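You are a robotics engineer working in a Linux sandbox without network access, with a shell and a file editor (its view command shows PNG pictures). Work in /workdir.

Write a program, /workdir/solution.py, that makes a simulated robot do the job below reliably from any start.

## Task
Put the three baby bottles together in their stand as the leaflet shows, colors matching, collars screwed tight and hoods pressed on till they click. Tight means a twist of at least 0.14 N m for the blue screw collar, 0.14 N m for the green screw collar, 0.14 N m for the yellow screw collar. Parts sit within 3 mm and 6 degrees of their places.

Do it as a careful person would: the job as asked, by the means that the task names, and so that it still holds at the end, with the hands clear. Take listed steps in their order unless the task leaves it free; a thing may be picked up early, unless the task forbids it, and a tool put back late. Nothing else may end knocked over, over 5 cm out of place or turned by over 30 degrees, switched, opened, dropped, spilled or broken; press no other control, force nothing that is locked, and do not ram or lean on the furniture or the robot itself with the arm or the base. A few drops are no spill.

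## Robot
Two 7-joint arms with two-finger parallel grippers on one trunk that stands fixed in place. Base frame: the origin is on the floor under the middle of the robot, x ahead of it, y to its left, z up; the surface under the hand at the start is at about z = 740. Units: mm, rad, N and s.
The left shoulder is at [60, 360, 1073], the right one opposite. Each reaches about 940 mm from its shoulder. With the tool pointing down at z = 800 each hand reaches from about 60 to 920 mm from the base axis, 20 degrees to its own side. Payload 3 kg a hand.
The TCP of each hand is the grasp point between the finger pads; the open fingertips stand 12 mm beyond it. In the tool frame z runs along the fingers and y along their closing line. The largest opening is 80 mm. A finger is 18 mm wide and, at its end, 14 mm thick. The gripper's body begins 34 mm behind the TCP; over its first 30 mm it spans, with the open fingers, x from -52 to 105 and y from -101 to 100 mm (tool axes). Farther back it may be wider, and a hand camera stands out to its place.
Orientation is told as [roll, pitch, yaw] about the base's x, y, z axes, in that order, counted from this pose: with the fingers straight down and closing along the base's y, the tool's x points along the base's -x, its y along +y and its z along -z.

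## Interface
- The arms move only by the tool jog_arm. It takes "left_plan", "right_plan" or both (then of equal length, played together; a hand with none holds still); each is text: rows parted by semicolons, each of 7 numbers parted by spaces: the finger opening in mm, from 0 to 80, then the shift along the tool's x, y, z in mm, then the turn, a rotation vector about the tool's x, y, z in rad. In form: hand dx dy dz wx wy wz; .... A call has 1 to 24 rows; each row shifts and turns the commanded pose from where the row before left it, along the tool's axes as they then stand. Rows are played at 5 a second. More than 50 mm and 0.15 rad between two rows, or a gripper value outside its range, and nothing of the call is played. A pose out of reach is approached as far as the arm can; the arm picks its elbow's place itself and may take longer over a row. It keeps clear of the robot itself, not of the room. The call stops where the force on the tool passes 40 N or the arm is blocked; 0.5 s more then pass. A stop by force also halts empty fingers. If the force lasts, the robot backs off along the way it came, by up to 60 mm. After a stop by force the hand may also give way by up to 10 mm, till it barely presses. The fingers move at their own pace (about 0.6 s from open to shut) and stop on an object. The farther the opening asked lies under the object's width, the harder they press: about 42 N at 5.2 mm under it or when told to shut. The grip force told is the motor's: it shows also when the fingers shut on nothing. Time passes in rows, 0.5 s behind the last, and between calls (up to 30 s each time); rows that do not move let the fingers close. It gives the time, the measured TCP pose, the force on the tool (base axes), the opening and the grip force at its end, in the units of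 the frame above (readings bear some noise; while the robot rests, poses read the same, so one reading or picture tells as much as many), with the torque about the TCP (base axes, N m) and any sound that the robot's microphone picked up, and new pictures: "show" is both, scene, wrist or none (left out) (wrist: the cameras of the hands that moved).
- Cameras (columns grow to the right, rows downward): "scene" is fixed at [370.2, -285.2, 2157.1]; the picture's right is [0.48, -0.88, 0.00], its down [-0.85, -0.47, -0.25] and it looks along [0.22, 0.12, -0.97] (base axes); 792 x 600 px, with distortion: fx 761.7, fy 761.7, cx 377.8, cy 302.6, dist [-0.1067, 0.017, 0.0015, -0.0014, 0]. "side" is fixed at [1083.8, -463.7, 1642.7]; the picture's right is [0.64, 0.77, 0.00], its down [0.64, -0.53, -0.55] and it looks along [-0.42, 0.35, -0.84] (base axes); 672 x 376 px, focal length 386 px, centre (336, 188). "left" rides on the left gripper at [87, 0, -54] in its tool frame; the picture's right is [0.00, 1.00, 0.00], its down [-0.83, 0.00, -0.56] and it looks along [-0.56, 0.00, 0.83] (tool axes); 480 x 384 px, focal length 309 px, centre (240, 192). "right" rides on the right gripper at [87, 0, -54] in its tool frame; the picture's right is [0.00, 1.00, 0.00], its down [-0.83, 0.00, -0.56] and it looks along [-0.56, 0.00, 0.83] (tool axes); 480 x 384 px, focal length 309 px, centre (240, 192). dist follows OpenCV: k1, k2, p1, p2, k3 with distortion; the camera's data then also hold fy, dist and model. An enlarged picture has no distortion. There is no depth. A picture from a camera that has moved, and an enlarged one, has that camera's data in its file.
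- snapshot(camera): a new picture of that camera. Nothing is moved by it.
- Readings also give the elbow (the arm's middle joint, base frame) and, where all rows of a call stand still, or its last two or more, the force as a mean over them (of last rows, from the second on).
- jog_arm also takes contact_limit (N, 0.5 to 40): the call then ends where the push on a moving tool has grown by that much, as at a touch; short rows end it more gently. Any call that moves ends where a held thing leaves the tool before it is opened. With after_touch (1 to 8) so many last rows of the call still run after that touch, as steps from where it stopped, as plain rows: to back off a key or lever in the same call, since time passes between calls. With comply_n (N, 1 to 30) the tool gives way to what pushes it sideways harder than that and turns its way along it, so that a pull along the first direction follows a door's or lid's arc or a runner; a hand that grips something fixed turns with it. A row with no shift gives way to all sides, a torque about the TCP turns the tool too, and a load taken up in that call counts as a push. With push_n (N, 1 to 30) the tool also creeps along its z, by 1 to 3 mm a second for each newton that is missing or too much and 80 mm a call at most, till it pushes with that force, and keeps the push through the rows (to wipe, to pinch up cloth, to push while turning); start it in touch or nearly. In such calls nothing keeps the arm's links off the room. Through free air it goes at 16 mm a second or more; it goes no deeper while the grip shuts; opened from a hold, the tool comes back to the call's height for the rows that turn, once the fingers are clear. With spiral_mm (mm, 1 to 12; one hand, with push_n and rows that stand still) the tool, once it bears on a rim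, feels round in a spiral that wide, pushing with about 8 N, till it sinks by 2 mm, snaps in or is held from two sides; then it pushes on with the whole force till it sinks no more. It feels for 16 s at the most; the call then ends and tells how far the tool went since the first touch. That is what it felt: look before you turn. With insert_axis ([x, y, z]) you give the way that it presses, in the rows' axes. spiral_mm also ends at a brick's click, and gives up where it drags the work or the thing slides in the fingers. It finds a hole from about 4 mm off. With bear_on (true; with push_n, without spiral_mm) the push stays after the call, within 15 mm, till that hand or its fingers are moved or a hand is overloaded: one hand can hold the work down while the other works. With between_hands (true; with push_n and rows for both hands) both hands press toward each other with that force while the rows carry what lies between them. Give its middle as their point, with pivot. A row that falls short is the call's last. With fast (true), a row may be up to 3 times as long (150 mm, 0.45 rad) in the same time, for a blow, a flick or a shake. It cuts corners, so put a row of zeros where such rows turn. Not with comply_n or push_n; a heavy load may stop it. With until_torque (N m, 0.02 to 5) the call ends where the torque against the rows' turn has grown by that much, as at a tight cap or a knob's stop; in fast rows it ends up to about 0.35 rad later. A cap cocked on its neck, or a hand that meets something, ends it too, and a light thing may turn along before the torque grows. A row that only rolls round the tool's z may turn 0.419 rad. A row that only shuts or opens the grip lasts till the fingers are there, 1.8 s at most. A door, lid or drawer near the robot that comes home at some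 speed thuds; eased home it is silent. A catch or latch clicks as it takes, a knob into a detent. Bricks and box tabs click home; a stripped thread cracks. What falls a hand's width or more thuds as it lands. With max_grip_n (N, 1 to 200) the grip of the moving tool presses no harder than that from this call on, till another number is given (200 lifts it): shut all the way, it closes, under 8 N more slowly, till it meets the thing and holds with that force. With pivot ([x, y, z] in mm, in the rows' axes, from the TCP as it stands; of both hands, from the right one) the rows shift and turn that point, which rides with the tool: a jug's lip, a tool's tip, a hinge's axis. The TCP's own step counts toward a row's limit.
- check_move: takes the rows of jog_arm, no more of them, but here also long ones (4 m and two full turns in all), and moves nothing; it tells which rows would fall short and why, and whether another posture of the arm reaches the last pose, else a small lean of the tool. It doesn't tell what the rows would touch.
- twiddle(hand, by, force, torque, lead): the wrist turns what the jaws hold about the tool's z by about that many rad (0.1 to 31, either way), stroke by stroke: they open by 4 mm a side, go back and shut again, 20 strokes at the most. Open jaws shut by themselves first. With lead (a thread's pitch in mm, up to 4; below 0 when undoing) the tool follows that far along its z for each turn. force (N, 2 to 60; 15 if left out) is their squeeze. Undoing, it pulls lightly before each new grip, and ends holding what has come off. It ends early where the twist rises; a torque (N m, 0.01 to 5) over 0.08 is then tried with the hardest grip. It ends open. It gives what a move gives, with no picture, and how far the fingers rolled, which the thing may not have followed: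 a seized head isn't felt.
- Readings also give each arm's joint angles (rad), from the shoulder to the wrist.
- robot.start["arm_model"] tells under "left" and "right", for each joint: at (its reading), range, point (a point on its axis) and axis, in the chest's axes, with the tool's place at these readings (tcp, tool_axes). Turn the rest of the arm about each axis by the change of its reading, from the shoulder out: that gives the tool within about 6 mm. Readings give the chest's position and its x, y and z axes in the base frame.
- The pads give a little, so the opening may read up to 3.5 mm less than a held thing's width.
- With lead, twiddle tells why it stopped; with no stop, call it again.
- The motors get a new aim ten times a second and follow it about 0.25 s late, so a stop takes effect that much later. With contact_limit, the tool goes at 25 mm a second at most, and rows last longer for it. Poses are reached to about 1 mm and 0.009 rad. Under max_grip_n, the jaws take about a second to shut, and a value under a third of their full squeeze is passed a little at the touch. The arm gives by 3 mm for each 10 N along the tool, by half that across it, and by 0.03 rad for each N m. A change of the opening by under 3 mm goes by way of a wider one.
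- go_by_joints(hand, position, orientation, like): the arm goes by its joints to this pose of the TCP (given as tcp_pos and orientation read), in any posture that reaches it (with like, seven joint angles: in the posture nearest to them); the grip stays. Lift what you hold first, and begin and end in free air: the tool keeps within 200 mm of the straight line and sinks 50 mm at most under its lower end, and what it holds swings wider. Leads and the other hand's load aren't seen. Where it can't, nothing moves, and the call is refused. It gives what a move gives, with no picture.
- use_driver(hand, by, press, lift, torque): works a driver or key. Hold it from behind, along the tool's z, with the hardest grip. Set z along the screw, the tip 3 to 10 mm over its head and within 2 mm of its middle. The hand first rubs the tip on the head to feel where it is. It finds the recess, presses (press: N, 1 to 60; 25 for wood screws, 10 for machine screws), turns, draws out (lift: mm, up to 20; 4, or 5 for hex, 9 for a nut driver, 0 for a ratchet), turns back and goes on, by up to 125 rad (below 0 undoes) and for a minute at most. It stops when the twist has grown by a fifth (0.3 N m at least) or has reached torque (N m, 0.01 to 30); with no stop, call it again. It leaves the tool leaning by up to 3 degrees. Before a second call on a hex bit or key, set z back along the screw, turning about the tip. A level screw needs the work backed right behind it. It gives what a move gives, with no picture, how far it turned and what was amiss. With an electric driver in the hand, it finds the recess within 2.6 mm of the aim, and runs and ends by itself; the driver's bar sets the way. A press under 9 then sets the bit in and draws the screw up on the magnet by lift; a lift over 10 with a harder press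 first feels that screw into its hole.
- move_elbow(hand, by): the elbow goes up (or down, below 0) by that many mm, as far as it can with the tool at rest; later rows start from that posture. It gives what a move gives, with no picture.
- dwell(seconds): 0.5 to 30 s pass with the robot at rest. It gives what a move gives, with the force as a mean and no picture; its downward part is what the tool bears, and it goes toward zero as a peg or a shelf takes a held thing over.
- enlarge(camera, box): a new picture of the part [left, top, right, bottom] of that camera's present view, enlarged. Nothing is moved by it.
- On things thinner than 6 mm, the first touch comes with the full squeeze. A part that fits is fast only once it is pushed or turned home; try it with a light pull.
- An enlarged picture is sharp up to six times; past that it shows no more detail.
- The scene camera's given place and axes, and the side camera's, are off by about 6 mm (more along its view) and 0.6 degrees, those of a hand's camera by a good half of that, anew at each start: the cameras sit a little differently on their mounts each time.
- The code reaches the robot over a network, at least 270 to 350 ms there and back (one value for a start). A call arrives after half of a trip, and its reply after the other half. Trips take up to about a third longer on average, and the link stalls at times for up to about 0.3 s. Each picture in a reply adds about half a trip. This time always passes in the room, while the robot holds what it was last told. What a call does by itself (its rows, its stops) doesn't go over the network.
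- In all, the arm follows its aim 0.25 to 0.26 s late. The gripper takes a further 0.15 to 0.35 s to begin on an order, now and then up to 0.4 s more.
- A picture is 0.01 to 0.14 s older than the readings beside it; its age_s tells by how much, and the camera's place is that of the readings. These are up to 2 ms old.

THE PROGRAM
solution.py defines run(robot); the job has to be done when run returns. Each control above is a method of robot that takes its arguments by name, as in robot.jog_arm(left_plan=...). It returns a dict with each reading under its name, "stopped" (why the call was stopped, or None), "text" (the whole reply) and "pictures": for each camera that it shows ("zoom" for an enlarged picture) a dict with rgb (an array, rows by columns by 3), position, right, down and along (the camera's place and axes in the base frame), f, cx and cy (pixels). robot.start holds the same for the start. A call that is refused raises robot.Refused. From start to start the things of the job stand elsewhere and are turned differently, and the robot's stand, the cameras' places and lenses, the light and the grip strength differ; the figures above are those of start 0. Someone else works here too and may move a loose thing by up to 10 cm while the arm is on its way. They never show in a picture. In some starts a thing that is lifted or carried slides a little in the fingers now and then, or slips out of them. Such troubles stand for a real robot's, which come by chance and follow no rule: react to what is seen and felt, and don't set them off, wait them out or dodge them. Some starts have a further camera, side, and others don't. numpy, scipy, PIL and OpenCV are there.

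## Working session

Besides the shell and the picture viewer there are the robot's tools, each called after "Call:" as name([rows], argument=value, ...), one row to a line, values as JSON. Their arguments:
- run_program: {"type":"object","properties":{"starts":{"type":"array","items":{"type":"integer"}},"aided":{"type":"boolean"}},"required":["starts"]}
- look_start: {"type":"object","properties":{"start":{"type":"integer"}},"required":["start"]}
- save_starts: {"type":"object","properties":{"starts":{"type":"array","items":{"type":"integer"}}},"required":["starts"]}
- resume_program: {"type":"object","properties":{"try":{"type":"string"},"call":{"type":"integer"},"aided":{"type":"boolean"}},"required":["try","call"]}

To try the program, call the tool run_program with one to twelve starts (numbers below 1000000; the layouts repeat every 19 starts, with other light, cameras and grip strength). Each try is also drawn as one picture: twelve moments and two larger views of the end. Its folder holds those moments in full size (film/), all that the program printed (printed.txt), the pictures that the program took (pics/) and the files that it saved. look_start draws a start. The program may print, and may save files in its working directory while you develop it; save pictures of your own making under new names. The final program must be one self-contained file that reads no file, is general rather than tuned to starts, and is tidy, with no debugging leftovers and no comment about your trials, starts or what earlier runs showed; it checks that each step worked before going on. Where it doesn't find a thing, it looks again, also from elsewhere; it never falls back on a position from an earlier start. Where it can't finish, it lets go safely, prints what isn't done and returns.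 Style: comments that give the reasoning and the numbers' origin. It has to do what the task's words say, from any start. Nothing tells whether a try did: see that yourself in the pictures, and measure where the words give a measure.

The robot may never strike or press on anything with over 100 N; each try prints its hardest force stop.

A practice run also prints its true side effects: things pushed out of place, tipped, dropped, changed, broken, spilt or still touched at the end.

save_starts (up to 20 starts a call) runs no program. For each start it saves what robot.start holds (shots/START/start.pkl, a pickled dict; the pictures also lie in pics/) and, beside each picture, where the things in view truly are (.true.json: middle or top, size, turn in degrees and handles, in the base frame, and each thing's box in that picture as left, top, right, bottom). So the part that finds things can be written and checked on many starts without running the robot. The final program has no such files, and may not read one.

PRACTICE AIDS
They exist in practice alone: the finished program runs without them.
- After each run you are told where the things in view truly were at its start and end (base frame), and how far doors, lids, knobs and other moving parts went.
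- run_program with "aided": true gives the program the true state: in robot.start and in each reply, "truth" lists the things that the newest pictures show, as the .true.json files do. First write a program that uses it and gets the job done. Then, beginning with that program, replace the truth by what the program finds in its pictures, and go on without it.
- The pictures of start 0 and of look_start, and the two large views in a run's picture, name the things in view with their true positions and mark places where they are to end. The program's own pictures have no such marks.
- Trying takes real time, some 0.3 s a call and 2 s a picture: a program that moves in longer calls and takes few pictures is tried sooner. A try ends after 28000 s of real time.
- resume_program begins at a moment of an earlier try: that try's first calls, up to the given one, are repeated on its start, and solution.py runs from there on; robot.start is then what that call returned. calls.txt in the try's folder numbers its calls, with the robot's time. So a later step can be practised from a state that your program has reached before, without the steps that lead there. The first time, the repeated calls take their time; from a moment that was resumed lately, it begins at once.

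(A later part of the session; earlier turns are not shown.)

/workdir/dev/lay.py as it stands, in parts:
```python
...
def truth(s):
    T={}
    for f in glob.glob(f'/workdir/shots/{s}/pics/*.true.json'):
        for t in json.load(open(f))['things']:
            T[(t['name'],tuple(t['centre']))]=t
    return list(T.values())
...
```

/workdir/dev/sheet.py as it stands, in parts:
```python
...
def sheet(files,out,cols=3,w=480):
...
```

Call:
run_program(starts=[13], aided=true)

```text
start 13: the program ran to its end; ended at 155 s after 94 calls; force stops 0; side effects: none; picture: runs/012_start13/film.png
truly, at the start (base frame, mm): baby bottle stand middle [703.0, 18.0, 754.0], turned -90.0 degrees; blue baby bottle middle [597.0, 264.0, 794.0], turned -10.0 degrees; bottle nipple middle [699.0, 262.0, 761.0], turned -39.0 degrees; green baby bottle middle [763.0, -196.0, 794.0], turned 87.0 degrees; bottle nipple middle [647.0, -240.0, 761.0], turned -83.0 degrees; yellow baby bottle middle [785.0, -303.0, 794.0], turned 6.0 degrees; bottle nipple middle [788.0, 83.0, 761.0], turned -93.0 degrees; blue screw collar middle [633.0, -162.0, 748.0], turned 129.0 degrees; blue bottle hood middle [579.0, 376.0, 762.0], turned 118.0 degrees; green screw collar middle [576.0, 55.0, 748.0], turned 15.0 degrees; green bottle hood middle [683.0, -342.0, 762.0], turned -9.0 degrees; yellow screw collar middle [569.0, -288.0, 748.0], turned 99.0 degrees; yellow bottle hood middle [779.0, 226.0, 762.0], turned -123.0 degrees
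truly, at the end (base frame, mm): baby bottle stand middle [655.0, -6.0, 754.0], turned -107.0 degrees; blue baby bottle middle [597.0, 264.0, 794.0], turned -10.0 degrees; bottle nipple middle [699.0, 262.0, 761.0], turned -39.0 degrees; green baby bottle middle [763.0, -196.0, 794.0], turned 87.0 degrees; bottle nipple middle [647.0, -240.0, 761.0], turned -83.0 degrees; yellow baby bottle middle [785.0, -303.0, 794.0], turned 6.0 degrees; bottle nipple middle [788.0, 83.0, 761.0], turned -93.0 degrees; blue screw collar middle [633.0, -162.0, 748.0], turned 129.0 degrees; blue bottle hood middle [579.0, 376.0, 762.0], turned 118.0 degrees; green screw collar middle [576.0, 55.0, 748.0], turned 15.0 degrees; green bottle hood middle [683.0, -342.0, 762.0], turned -9.0 degrees; yellow screw collar middle [569.0, -288.0, 748.0], turned 99.0 degrees; yellow bottle hood middle [779.0, 226.0, 762.0], turned -123.0 degrees; leaflet middle [980.0, 45.0, 873.0], turned -105.0 degrees
 0.007, 1.194] F=[0.3, -0.1, -0.2] T=[0.01, 0.01, 0.02] w=79.7 g=0.0 stop=None []
aim [686. -14. 905.]
go->[ 684.7 -101.7  930. ] t=123.8 right p=[685.0, -102.6, 927.6] o=[-0.002, 0.005, 1.192] F=[-0.3, -0.2, -0.6] T=[0.02, -0.02, -0.02] w=79.7 g=0.0 stop=None []
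go->[685.8 -13.8 930. ] t=128.6 right p=[686.4, -13.4, 930.5] o=[-0.002, -0.003, -1.197] F=[-0.3, -0.7, 1.1] T=[0.02, 0.01, 0.01] w=79.7 g=0.1 stop=None []
go->[685.8 -13.8 905.2] t=129.7 right p=[684.2, -14.5, 906.1] o=[0.007, 0.002, -1.201] F=[-0.8, -0.6, 0.1] T=[0.02, 0.01, 0.0] w=79.7 g=0.1 stop=None []
ring_-1.2_0_170 t=131.1 right p=[684.2, -14.4, 905.9] o=[0.005, 0.002, -1.201] F=[-0.1, 0.2, 0.5] T=[-0.01, 0.01, -0.01] w=79.7 g=0.0 stop=None []
aim [601. -58. 846.]
go->[684.2 -14.4 930. ] t=132.9 right p=[685.3, -13.0, 930.9] o=[0.005, 0.0, -1.202] F=[-0.1, -0.2, -0.7] T=[-0.03, -0.01, 0.0] w=79.7 g=0.0 stop=None []
go->[600.5 -58.  930. ] t=136.3 right p=[600.9, -60.5, 930.0] o=[0.004, -0.601, 0.0] F=[0.2, 0.3, 1.6] T=[0.0, 0.0, 0.02] w=79.7 g=0.0 stop=None []
go->[600.5 -58.  845.7] t=137.7 right p=[599.8, -57.9, 844.3] o=[-0.005, -0.597, 0.0] F=[0.0, -0.3, 0.2] T=[0.02, 0.05, -0.02] w=79.7 g=0.1 stop=None []
ring_0_0.6_150 t=139.3 right p=[599.6, -58.2, 843.7] o=[-0.005, -0.595, 0.0] F=[0.2, 0.0, 0.4] T=[-0.01, -0.02, 0.02] w=79.7 g=0.1 stop=None []
go->[599.6 -58.2 950. ] t=141.3 right p=[599.1, -58.0, 949.2] o=[-0.002, -0.594, 0.0] F=[-0.6, 0.3, 0.0] T=[0.01, -0.01, 0.01] w=79.7 g=0.1 stop=None []
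go->[703 -58 950] t=143.2 right p=[704.5, -56.8, 951.3] o=[-0.003, 0.0, -0.001] F=[0.1, 0.2, 0.3] T=[0.06, 0.03, 0.0] w=0.0 g=26.8 stop=None []
go->[703 -58 764] t=146.1 right p=[701.5, -57.5, 765.8] o=[0.0, -0.002, 0.0] F=[-0.6, 0.4, 0.5] T=[-0.01, 0.02, 0.0] w=0.0 g=26.5 stop=None []
go->[640 -78 764] t=148.7 right p=[642.2, -78.9, 763.9] o=[0.0, -0.003, 0.0] F=[1.5, 1.2, 2.0] T=[-0.03, -0.03, -0.01] w=0.0 g=26.4 stop=None []
      T: babsta [670.0, -3.0, 754.0] y-101.0 t0
go->[620 -78 764] t=150.6 right p=[619.7, -78.5, 763.6] o=[0.002, -0.002, -0.001] F=[0.4, -0.1, 0.0] T=[0.01, 0.04, 0.0] w=0.0 g=26.2 stop=None []
      T: babsta [655.0, -6.0, 754.0] y-107.0 t0
go->[630 -78 764] t=152.3 right p=[630.1, -77.4, 762.9] o=[0.0, 0.0, 0.0] F=[0.1, 0.6, -0.6] T=[0.02, 0.0, 0.0] w=0.0 g=26.0 stop=None []
go->[630 -78 950] t=154.1 right p=[632.7, -82.1, 948.5] o=[0.0, -0.002, -0.001] F=[0.7, 0.4, 0.2] T=[0.01, 0.03, -0.01] w=0.0 g=26.8 stop=None []
      T: babsta [655.0, -6.0, 754.0] y-107.0 t0
```

```bash
cd /workdir; cat > dev/v1.py <<'E'
import pickle,sys,cv2
sys.path.insert(0,'/workdir/dev'); from sheet import sheet
D=pickle.load(open('/workdir/runs/012_start13/data.pkl','rb'))
print([ (i,d['tag']) for i,d in enumerate(D)])
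g=lambda t:[d for d in D if d['tag']==t][0]['pic']['rgb'][...,::-1].copy()
sheet([g(t) for t in ['hand_side','hand_back','hand_front','collar_0_0.6_150z','nipple_0_0.6_150z','hood_0_0.6_150z','bottle_0_0.6_150z','ring_0_0.6_150z','hood_0_0_130z']],'/workdir/dev/sheet.png',3,480)
E
python3 dev/v1.py
```

```text
[(0, 'hand_side'), (1, 'hand_back'), (2, 'hand_front'), (3, 'collar_0_0_130'), (4, 'collar_0_0_130z'), (5, 'collar_1.2_0_130'), (6, 'collar_1.2_0_130z'), (7, 'collar_-1.2_0_130'), (8, 'collar_-1.2_0_130z'), (9, 'collar_0_0_220'), (10, 'collar_0_0_220z'), (11, 'collar_0_0.6_150'), (12, 'collar_0_0.6_150z'), (13, 'nipple_0_0_130'), (14, 'nipple_0_0_130z'), (15, 'nipple_0_0.6_150'), (16, 'nipple_0_0.6_150z'), (17, 'hood_0_0_130'), (18, 'hood_0_0_130z'), (19, 'hood_0_0.6_150'), (20, 'hood_0_0.6_150z'), (21, 'bottle_0_0_150'), (22, 'bottle_0_0_150z'), (23, 'bottle_0_0.6_170'), (24, 'bottle_0_0.6_170z'), (25, 'ring_0_0_170'), (26, 'ring_0_0_170z'), (27, 'ring_1.2_0_170'), (28, 'ring_1.2_0_170z'), (29, 'ring_-1.2_0_170'), (30, 'ring_-1.2_0_170z'), (31, 'ring_0_0.6_150'), (32, 'ring_0_0.6_150z')]
Traceback (most recent call last):
  File "/workdir/dev/v1.py", line 6, in <module>
    sheet([g(t) for t in ['hand_side','hand_back','hand_front','collar_0_0.6_150z','nipple_0_0.6_150z','hood_0_0.6_150z','bottle_0_0.6_150z','ring_0_0.6_150z','hood_0_0_130z']],'/workdir/dev/sheet.png',3,480)
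           ~^^^
  File "/workdir/dev/v1.py", line 5, in <lambda>
    g=lambda t:[d for d in D if d['tag']==t][0]['pic']['rgb'][...,::-1].copy()
               ~~~~~~~~~~~~~~~~~~~~~~~~~~~~~^^^
IndexError: list index out of range
```

View /workdir/dev/sheet.png

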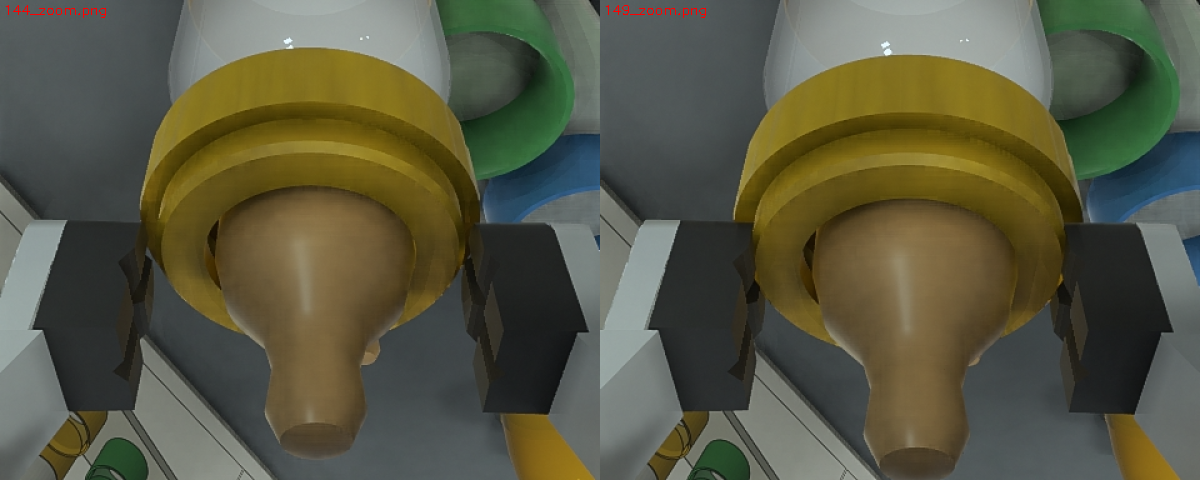

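```bash
cd /workdir; sed -i 's/bottle_0_0.6_150z/bottle_0_0.6_170z/; /^print/d' dev/v1.py; python3 dev/v1.py
```

```text
(no output)
```

View /workdir/dev/sheet.png

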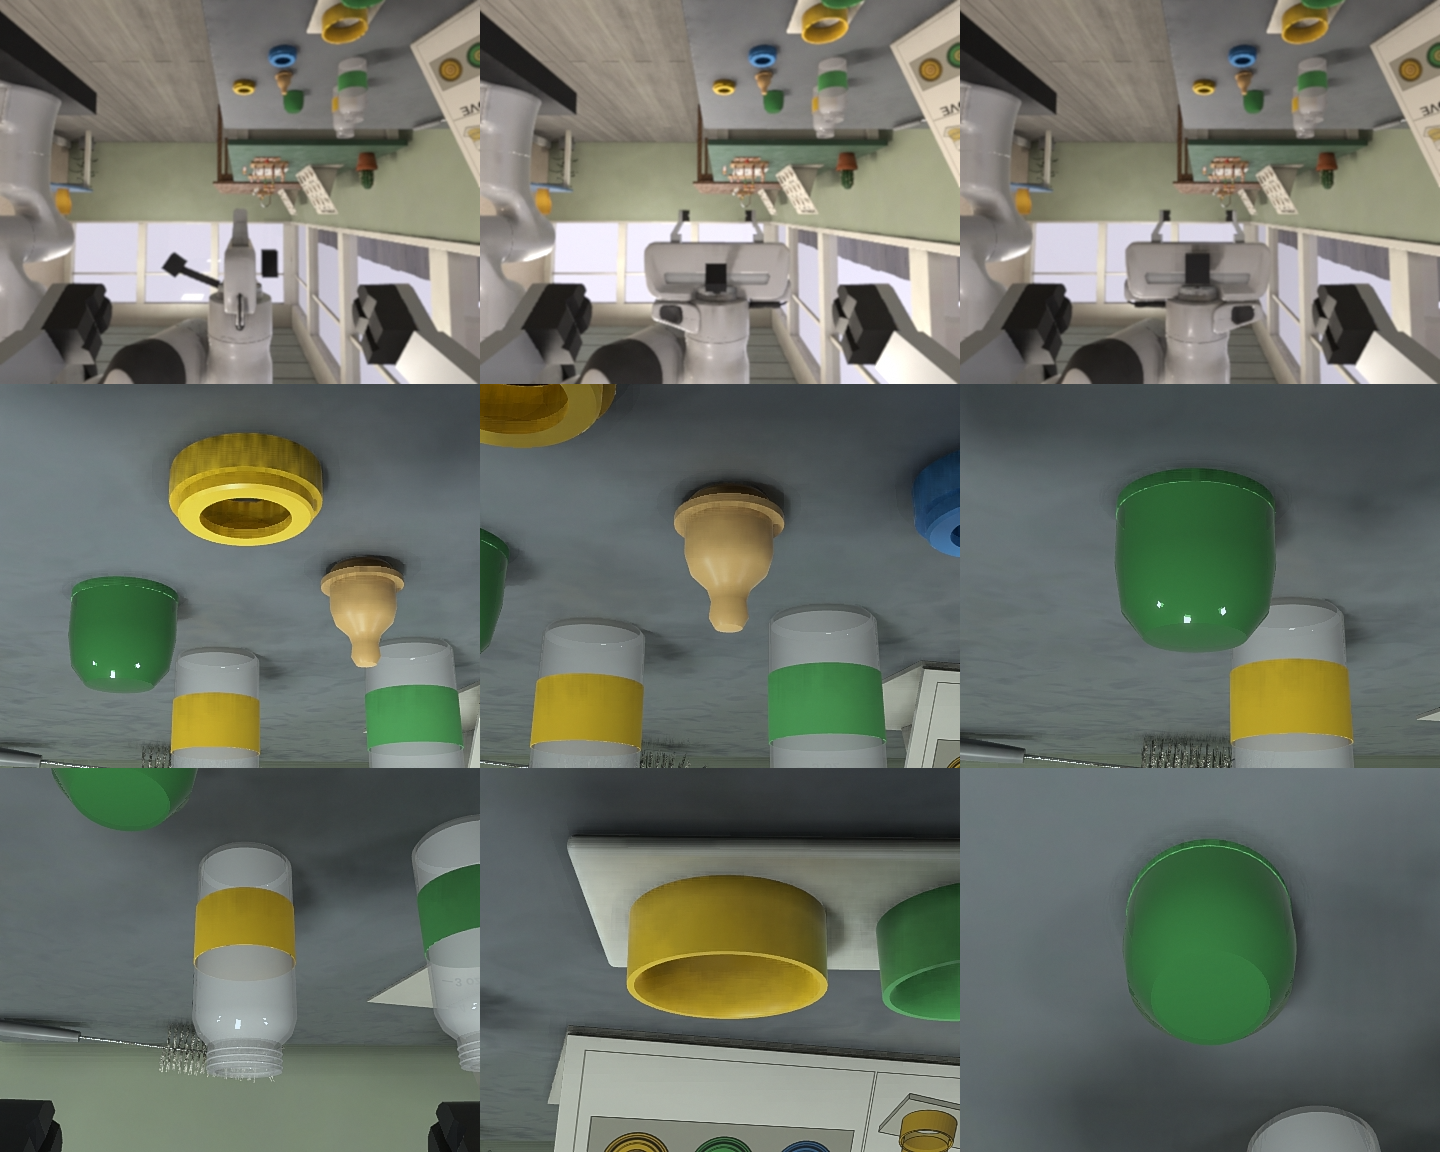

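```bash
cd /workdir; cat > dev/col.py <<'E'
import pickle,sys,cv2,numpy as np
sys.path.insert(0,'/workdir/dev'); from lay import truth
def proj(p,X):
    d=np.asarray(X,float)-p['position']; z=d@p['along']
    return np.stack([p['cx']+p['f']*(d@p['right'])/z,p['cy']+p['f']*(d@p['down'])/z],-1)
W=np.full((900,900,3),255,np.uint8)
for s in range(19):
    st=pickle.load(open(f'/workdir/shots/{s}/start.pkl','rb'))
    for h in('left','right'):
        p=st['pictures'][h]; im=cv2.GaussianBlur(p['rgb'].astype(np.float32),(0,0),1)
        g=np.array([[x,y,740] for x in range(620,800,10) for y in range(-450,400,10)])
        q=proj(p,g).round().astype(int); ok=(q[:,0]>=0)&(q[:,0]<480)&(q[:,1]>=0)&(q[:,1]<280)
        if ok.sum()<20: continue
        tb=np.median(im[q[ok,1],q[ok,0]],0)
        print(s,h,tb.round(),p['f'],[k for k in p if k not in('rgb','position','right','down','along','f','cx','cy','age_s')],p['cx'],p['cy'],end=' | ' if h=='left' else '\n')
        for t in truth(s):
            n=t['name']; c=np.array(t['centre'])
            d=p['position']-c; d[2]=0; d/=np.linalg.norm(d)
            if 'hood' in n: X=[c+[0,0,22],c+d*24,c+d*24-[0,0,15]]
            elif 'collar' in n: X=[c+d*17+[0,0,8],c+d*24-[0,0,2]]
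            elif 'nipple' in n: X=[c+d*10,c+d*14-[0,0,12]]
            elif 'baby bottle' in n and 'stand' not in n: X=[c+d*24.5-[0,0,14]]
            else: continue
            for x in X:
                u,v=proj(p,x).round().astype(int)
                if not(3<u<477 and 3<v<275): continue
                r,g_,b=np.log((im[v,u]+4)/(tb+4))
                col=(200,100,0) if 'blue' in n else (0,160,0) if 'green' in n else (0,200,230) if 'yellow' in n else (0,0,200)
                cv2.circle(W,(int(500+250*(r-g_)),int(300-250*(b-g_))),2,col,-1)
for k in np.arange(-2.5,1.6,.5):
    cv2.line(W,(int(500+250*k),0),(int(500+250*k),900),(200,200,200) if k else (0,0,0)); cv2.line(W,(0,int(300-250*k)),(900,int(300-250*k)),(200,200,200) if k else (0,0,0))
cv2.imwrite('/workdir/dev/sheet.png',W)
E
python3 dev/col.py
```

```text
0 left [131. 138. 140.] 309.0 [] 240.0 192.0 | 0 right [129. 120. 112.] 309.0 [] 240.0 192.0
1 left [111. 113. 119.] 309.0 [] 240.0 192.0 | 1 right [107. 109. 107.] 309.0 [] 240.0 192.0
2 left [106. 110. 108.] 309.0 [] 240.0 192.0 | 2 right [119. 115. 103.] 309.0 [] 240.0 192.0
3 left [118. 123. 124.] 309.0 [] 240.0 192.0 | 3 right [121. 120. 117.] 309.0 [] 240.0 192.0
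4 left [108. 109. 100.] 309.0 [] 240.0 192.0 | 4 right [88. 92. 88.] 309.0 [] 240.0 192.0
5 left [80. 84. 84.] 309.0 [] 240.0 192.0 | 5 right [110. 107. 104.] 309.0 [] 240.0 192.0
6 left [127. 121. 114.] 309.0 [] 240.0 192.0 | 6 right [101.  97.  90.] 309.0 [] 240.0 192.0
7 left [102. 108. 107.] 309.0 [] 240.0 192.0 | 7 right [112. 113. 114.] 309.0 [] 240.0 192.0
8 left [132. 132. 130.] 309.0 [] 240.0 192.0 | 8 right [122. 124. 123.] 309.0 [] 240.0 192.0
9 left [119. 123. 128.] 309.0 [] 240.0 192.0 | 9 right [115. 112. 103.] 309.0 [] 240.0 192.0
10 left [100. 100.  99.] 309.0 [] 240.0 192.0 | 10 right [110. 106. 100.] 309.0 [] 240.0 192.0
11 left [130. 124. 118.] 309.0 [] 240.0 192.0 | 11 right [113. 109. 103.] 309.0 [] 240.0 192.0
12 left [94. 95. 93.] 309.0 [] 240.0 192.0 | 12 right [108. 105.  96.] 309.0 [] 240.0 192.0
13 left [104. 101.  97.] 309.0 [] 240.0 192.0 | 13 right [ 90. 100.  98.] 309.0 [] 240.0 192.0
14 left [118. 114. 111.] 309.0 [] 240.0 192.0 | 14 right [106. 112. 107.] 309.0 [] 240.0 192.0
15 left [108. 105. 103.] 309.0 [] 240.0 192.0 | 15 right [100.  93.  86.] 309.0 [] 240.0 192.0
16 left [102. 105.  99.] 309.0 [] 240.0 192.0 | 16 right [112. 114. 107.] 309.0 [] 240.0 192.0
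17 left [114. 114. 114.] 309.0 [] 240.0 192.0 | 17 right [100.  99.  91.] 309.0 [] 240.0 192.0
18 left [114. 117. 116.] 309.0 [] 240.0 192.0 | 18 right [108. 112. 107.] 309.0 [] 240.0 192.0
```

View /workdir/dev/sheet.png

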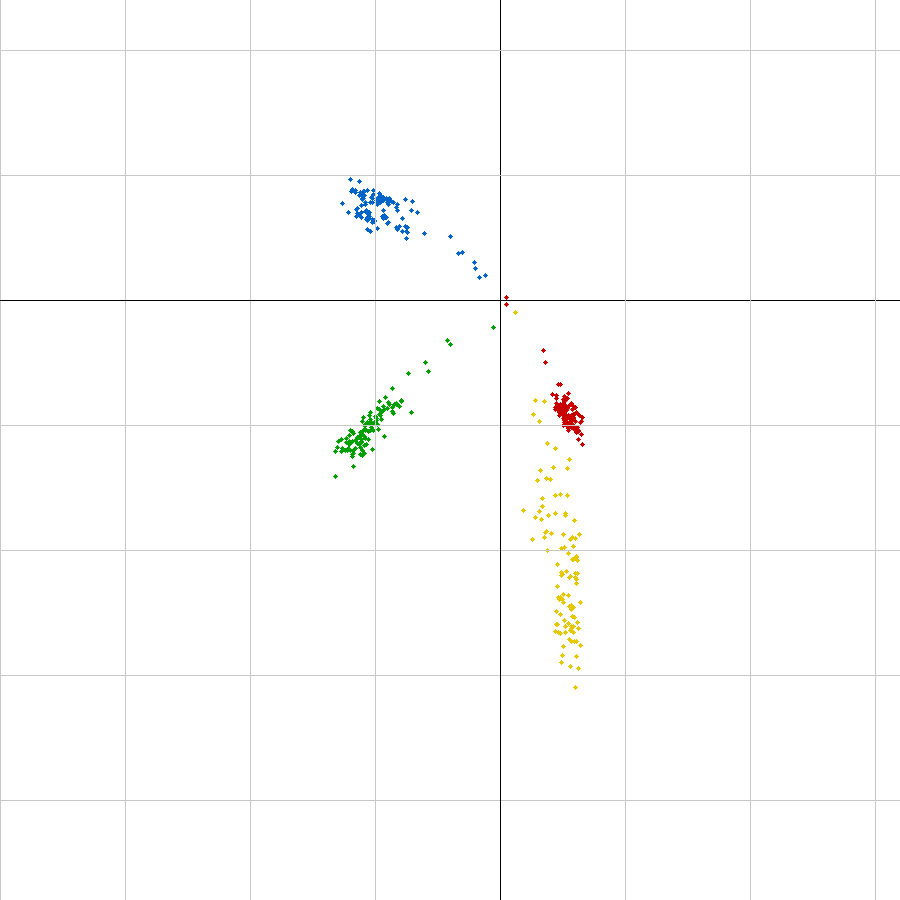

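```bash
cd /workdir; ls; ls dev runs; cat dev/lib.py; cat dev/e9.py; cat dev/sheet.py dev/lay.py dev/s2.sh dev/mk.sh
```

```text
dev
pics
runs
shots
solution.py
start0
dev:
col.py
e1.py
e2.py
e3.py
e4.py
e5.py
e6.py
e7.py
e8.py
e9.py
lay.png
lay.py
lib.py
m0.png
m12.png
m18.png
m6.png
mk.sh
mont.py
s2.sh
sheet.png
sheet.py
show.sh
truth.txt
v1.py

runs:
002_start0
003_start13
004_start13
005_start13
006_start13
007_start13
008_start13
009_start13
010_start13
011_start13
012_start13
import numpy as np, cv2, os, pickle
from scipy.spatial.transform import Rotation as Rot
R0=np.diag([-1.,1.,-1.])
def Rof(o): return Rot.from_euler('xyz',o).as_matrix()@R0
def Rtool(yaw=0.,tilt=0.):
    # tilt>0: fingers point outward (along yaw direction)
    return Rot.from_euler('xyz',[0,-tilt,yaw]).as_matrix()@R0
class Bot:
    def __init__(s,robot):
        s.r=robot; s.last=dict(robot.start); s.w={h:min(80,s.last[h+'_width']) for h in('left','right')}; s.truth=robot.start.get('truth')
    def upd(s,r,tag=''):
        s.last.update(r); s.res=r
        if r.get('truth'): s.truth=r['truth']
        return r
    def pos(s,h): return np.array(s.last[h+'_tcp_pos'])
    def R(s,h): return Rof(s.last[h+'_orientation'])
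    def rep(s,h,tag=''):
        r=s.res
        extra=[l for l in r['text'].split('\n') if not l.startswith(('left_','right_','chest','clock','left joints allow','right joints allow')) and l!=r['stopped']]
        L=s.last
        print(f"{tag} t={L['clock']} {h} p={L[h+'_tcp_pos']} o={L[h+'_orientation']} F={L[h+'_contact_force']} T={L[h+'_torque']} w={L[h+'_width']} g={L[h+'_gripper_force']} stop={r['stopped']} {extra}")
    def jog(s,h,rows,tag='',**kw):
        plan='; '.join(' '.join(f'{v:.5f}' for v in r) for r in rows)
        r=s.upd(s.r.jog_arm(**{h+'_plan':plan},**kw)); s.w[h]=rows[-1][0]; s.rep(h,tag); return r
    def rows(s,h,p,R=None,w=None,step=40,astep=.12):
        p0,Rc=s.pos(h),s.R(h)
        if R is None: R=Rc
        if w is None: w=s.w[h]
        rv=Rot.from_matrix(Rc.T@R).as_rotvec(); d=np.array(p,float)-p0
        n=max(1,int(np.ceil(max(np.linalg.norm(d)/step,np.linalg.norm(rv)/astep))))
        rows=[]
        for i in range(n):
            rows.append([w,*(Rc.T@d/n),*(rv/n)]); Rc=Rc@Rot.from_rotvec(rv/n).as_matrix()
        return rows
    def go(s,h,p,R=None,w=None,step=40,astep=.12,tag='go',**kw):
        rows=s.rows(h,p,R,w,step,astep)
        while rows:
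            r=s.jog(h,rows[:24],tag=f'{tag}->{np.round(p,1)}',**kw); rows=rows[24:]
            if r['stopped']: break
        return r
    def grip(s,h,w,**kw): return s.jog(h,[[w,0,0,0,0,0,0]],tag='grip',**kw)
    def things(s,name):
        return [t for t in s.truth if name in t['name']]
    def look(s,cam='scene',pr=None):
        r=s.upd(s.r.snapshot(camera=cam))
        if pr:
            for t in r['truth']:
                if any(k in t['name'] for k in pr): print('   TRUTH',t['name'],t['centre'],t['yaw'],t['tilt'],t['foot_top_z'],{k:v for k,v in t.items() if k not in('name','centre','yaw','tilt','foot_top_z','size')})
        return r
    def fine(s,h,p,R=None,tol=.4,n=4,**kw):
        if R is None: R=s.R(h)
        for i in range(n):
            if np.linalg.norm(s.pos(h)-p)<tol and np.linalg.norm(Rot.from_matrix(s.R(h).T@R).as_rotvec())<.003: break
            s.jog(h,s.rows(h,p,R)+[[s.w[h],0,0,0,0,0,0]],tag=f'fine->{np.round(p,1)}',**kw)
    def dw(s,h,t=1): s.upd(s.r.dwell(seconds=t)); s.rep(h,'dwell')
    def tr(s,names,cam='right'):
        r=s.upd(s.r.snapshot(camera=cam)); out=[]
        for t in r['truth']:
            if any(k in t['name'] for k in names) and t['centre'][2]>763 or ('stand' in names and 'stand' in t['name']): out.append(f"{t['name'][:3]+t['name'].split()[-1][:3]} {t['centre']} y{t['yaw']} t{t['tilt']}")
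        print('      T:',' | '.join(out))
def run(robot):
    b=Bot(robot); h='right'
    Z=[80,0,0,0,0,0,0]
    data=[]
    def shot(h,tag,zoom=None):
        r=b.jog(h,[Z]*3,show='wrist',tag=tag) 
        pic=r['pictures'].get(h) or b.upd(robot.snapshot(camera=h))['pictures'][h]
        data.append(dict(tag=tag,h=h,pic=pic,p=b.pos(h),R=b.R(h),truth=b.truth))
        if zoom:
            pic=robot.enlarge(camera=h,box=zoom)['pictures']['zoom']
            data.append(dict(tag=tag+'z',h=h,pic=pic,p=b.pos(h),R=b.R(h),truth=b.truth))
    # hand portraits
    b.go('right',[560,-100,1020],Rtool())
    b.go('left',[560,250,1050],Rtool(-1.57,.9)); shot('left','hand_side')
    b.go('right',[560,-100,1020],Rtool(-1.57)); shot('left','hand_back')
    b.go('right',[560,-100,1020],Rtool(0)); b.go('right',[560,-100,1020],Rtool(1.57)); shot('left','hand_front')
    b.go('left',[450,450,1050],Rtool())
    for name,c,z in (('collar',[569,-288],748),('nipple',[647,-240],761),('hood',[683,-342],762),('bottle',[785,-303],794),('ring',[703,-58],760)):
        for yaw,tilt,d in ((0,0,130),(1.2,0,130),(-1.2,0,130),(0,0,220),(0,.6,150)):
            if name!='collar' and (abs(yaw)>1 and name!='ring' or d>200): continue
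            if name=='bottle': d+=20
            if name=='ring' and tilt==0: d=170
            R=Rtool(yaw,tilt)
            # camera looks at the part from distance d+60
            ax=R@np.array([-.56,0,.83]); cam=np.array([*c,z])-ax*(d+70)
            p=cam-R@np.array([87,0,-54.])
            print('aim',p.round())
            b.go(h,[*b.pos(h)[:2],max(930,b.pos(h)[2])]); b.go(h,[*p[:2],max(930,p[2])],R); b.go(h,p,R)
            shot(h,f'{name}_{yaw}_{tilt}_{d}',[160,112,320,272] if name!='bottle' else [120,72,360,312])
    pickle.dump(data,open('data.pkl','wb'))
    b.go(h,[*b.pos(h)[:2],950]); b.go(h,[703,-58,950],Rtool(),w=0)
    b.go(h,[703,-58,764],step=20)
    b.go(h,[640,-78,764],step=8); b.tr(['stand'])
    b.go(h,[620,-78,764],step=8); b.tr(['stand'])
    b.go(h,[630,-78,764],step=8)
    b.go(h,[630,-78,950]); b.tr(['stand'])
import sys,cv2,numpy as np
def sheet(files,out,cols=3,w=480):
    ims=[]
    for f in files:
        im=cv2.imread(f) if isinstance(f,str) else f
        im=cv2.resize(im,(w,int(w*.8)),interpolation=cv2.INTER_AREA)
        if isinstance(f,str): cv2.putText(im,f.split('/')[-1],(3,14),0,.45,(0,0,255))
        ims.append(im)
    while len(ims)%cols: ims.append(np.zeros_like(ims[0]))
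    cv2.imwrite(out,np.vstack([np.hstack(ims[i:i+cols]) for i in range(0,len(ims),cols)]))
if __name__=='__main__':
    sheet(sys.argv[3:],'/workdir/dev/sheet.png',int(sys.argv[1]),int(sys.argv[2]))
import json,glob,numpy as np,cv2
def truth(s):
    T={}
    for f in glob.glob(f'/workdir/shots/{s}/pics/*.true.json'):
        for t in json.load(open(f))['things']:
            T[(t['name'],tuple(t['centre']))]=t
    return list(T.values())
if __name__=='__main__':
    W=np.full((5*260,4*500,3),255,np.uint8)
    for s in range(19):
        ox,oy=s%4*500,s//4*260
        P=lambda x,y:(int(ox+250-y*.4),int(oy+250-(x-500)*.4))
        cv2.rectangle(W,(ox,oy),(ox+499,oy+259),(0,0,0))
        cv2.putText(W,str(s),(ox+5,oy+20),0,.6,(0,0,0))
        for x in (600,700,800,900,1000): cv2.line(W,P(x,600),P(x,-600),(220,220,220))
        cv2.line(W,P(500,0),P(1100,0),(220,220,220))
        TT=truth(s)
        for t in TT:
            n=t['name'];x,y,_=t['centre']
            col=(200,100,0) if 'blue' in n else (0,160,0) if 'green' in n else (0,200,230) if 'yellow' in n else (80,130,200)
            if 'stand' in n or 'leaflet' in n:
                a=np.radians(t['yaw']);u=np.array([np.cos(a),np.sin(a)]);v=np.array([-u[1],u[0]])
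                c=[P(*(np.array([x,y])+i*u*t['size'][0]/2+j*v*t['size'][1]/2)) for i,j in((1,1),(1,-1),(-1,-1),(-1,1))]
                cv2.polylines(W,[np.array(c)],True,(0,0,0))
            else:
                cv2.circle(W,P(x,y),int(t['size'][0]*.2),col,-1)
                cv2.putText(W,'B' if 'baby' in n else 'H' if 'hood' in n else 'C' if 'collar' in n else '',np.array(P(x,y))+[-5,5],0,.45,(0,0,0))
        pts=np.array([t['centre'][:2] for t in TT if 'stand' not in t['name'] and 'leaf' not in t['name']])
        d=np.linalg.norm(pts[:,None]-pts[None],axis=2)+np.eye(len(pts))*1e3
        print(s,len(pts),d.min().round(),pts.min(0),pts.max(0), max(min(np.hypot(p[0]-60,p[1]-360),np.hypot(p[0]-60,p[1]+360)) for p in pts).round())
    cv2.imwrite('/workdir/dev/lay.png',W)
#!/bin/bash
/workdir/dev/show.sh $1 | tr '\n' '~' | sed 's/~      T:/ |/g; s/\.0,/,/g; s/\.0\]/]/g; s/\.0 / /g' | tr '~' '\n' | cut -c1-${2:-330}
#!/bin/bash
cat /workdir/dev/lib.py "$1" > /workdir/solution.py
```

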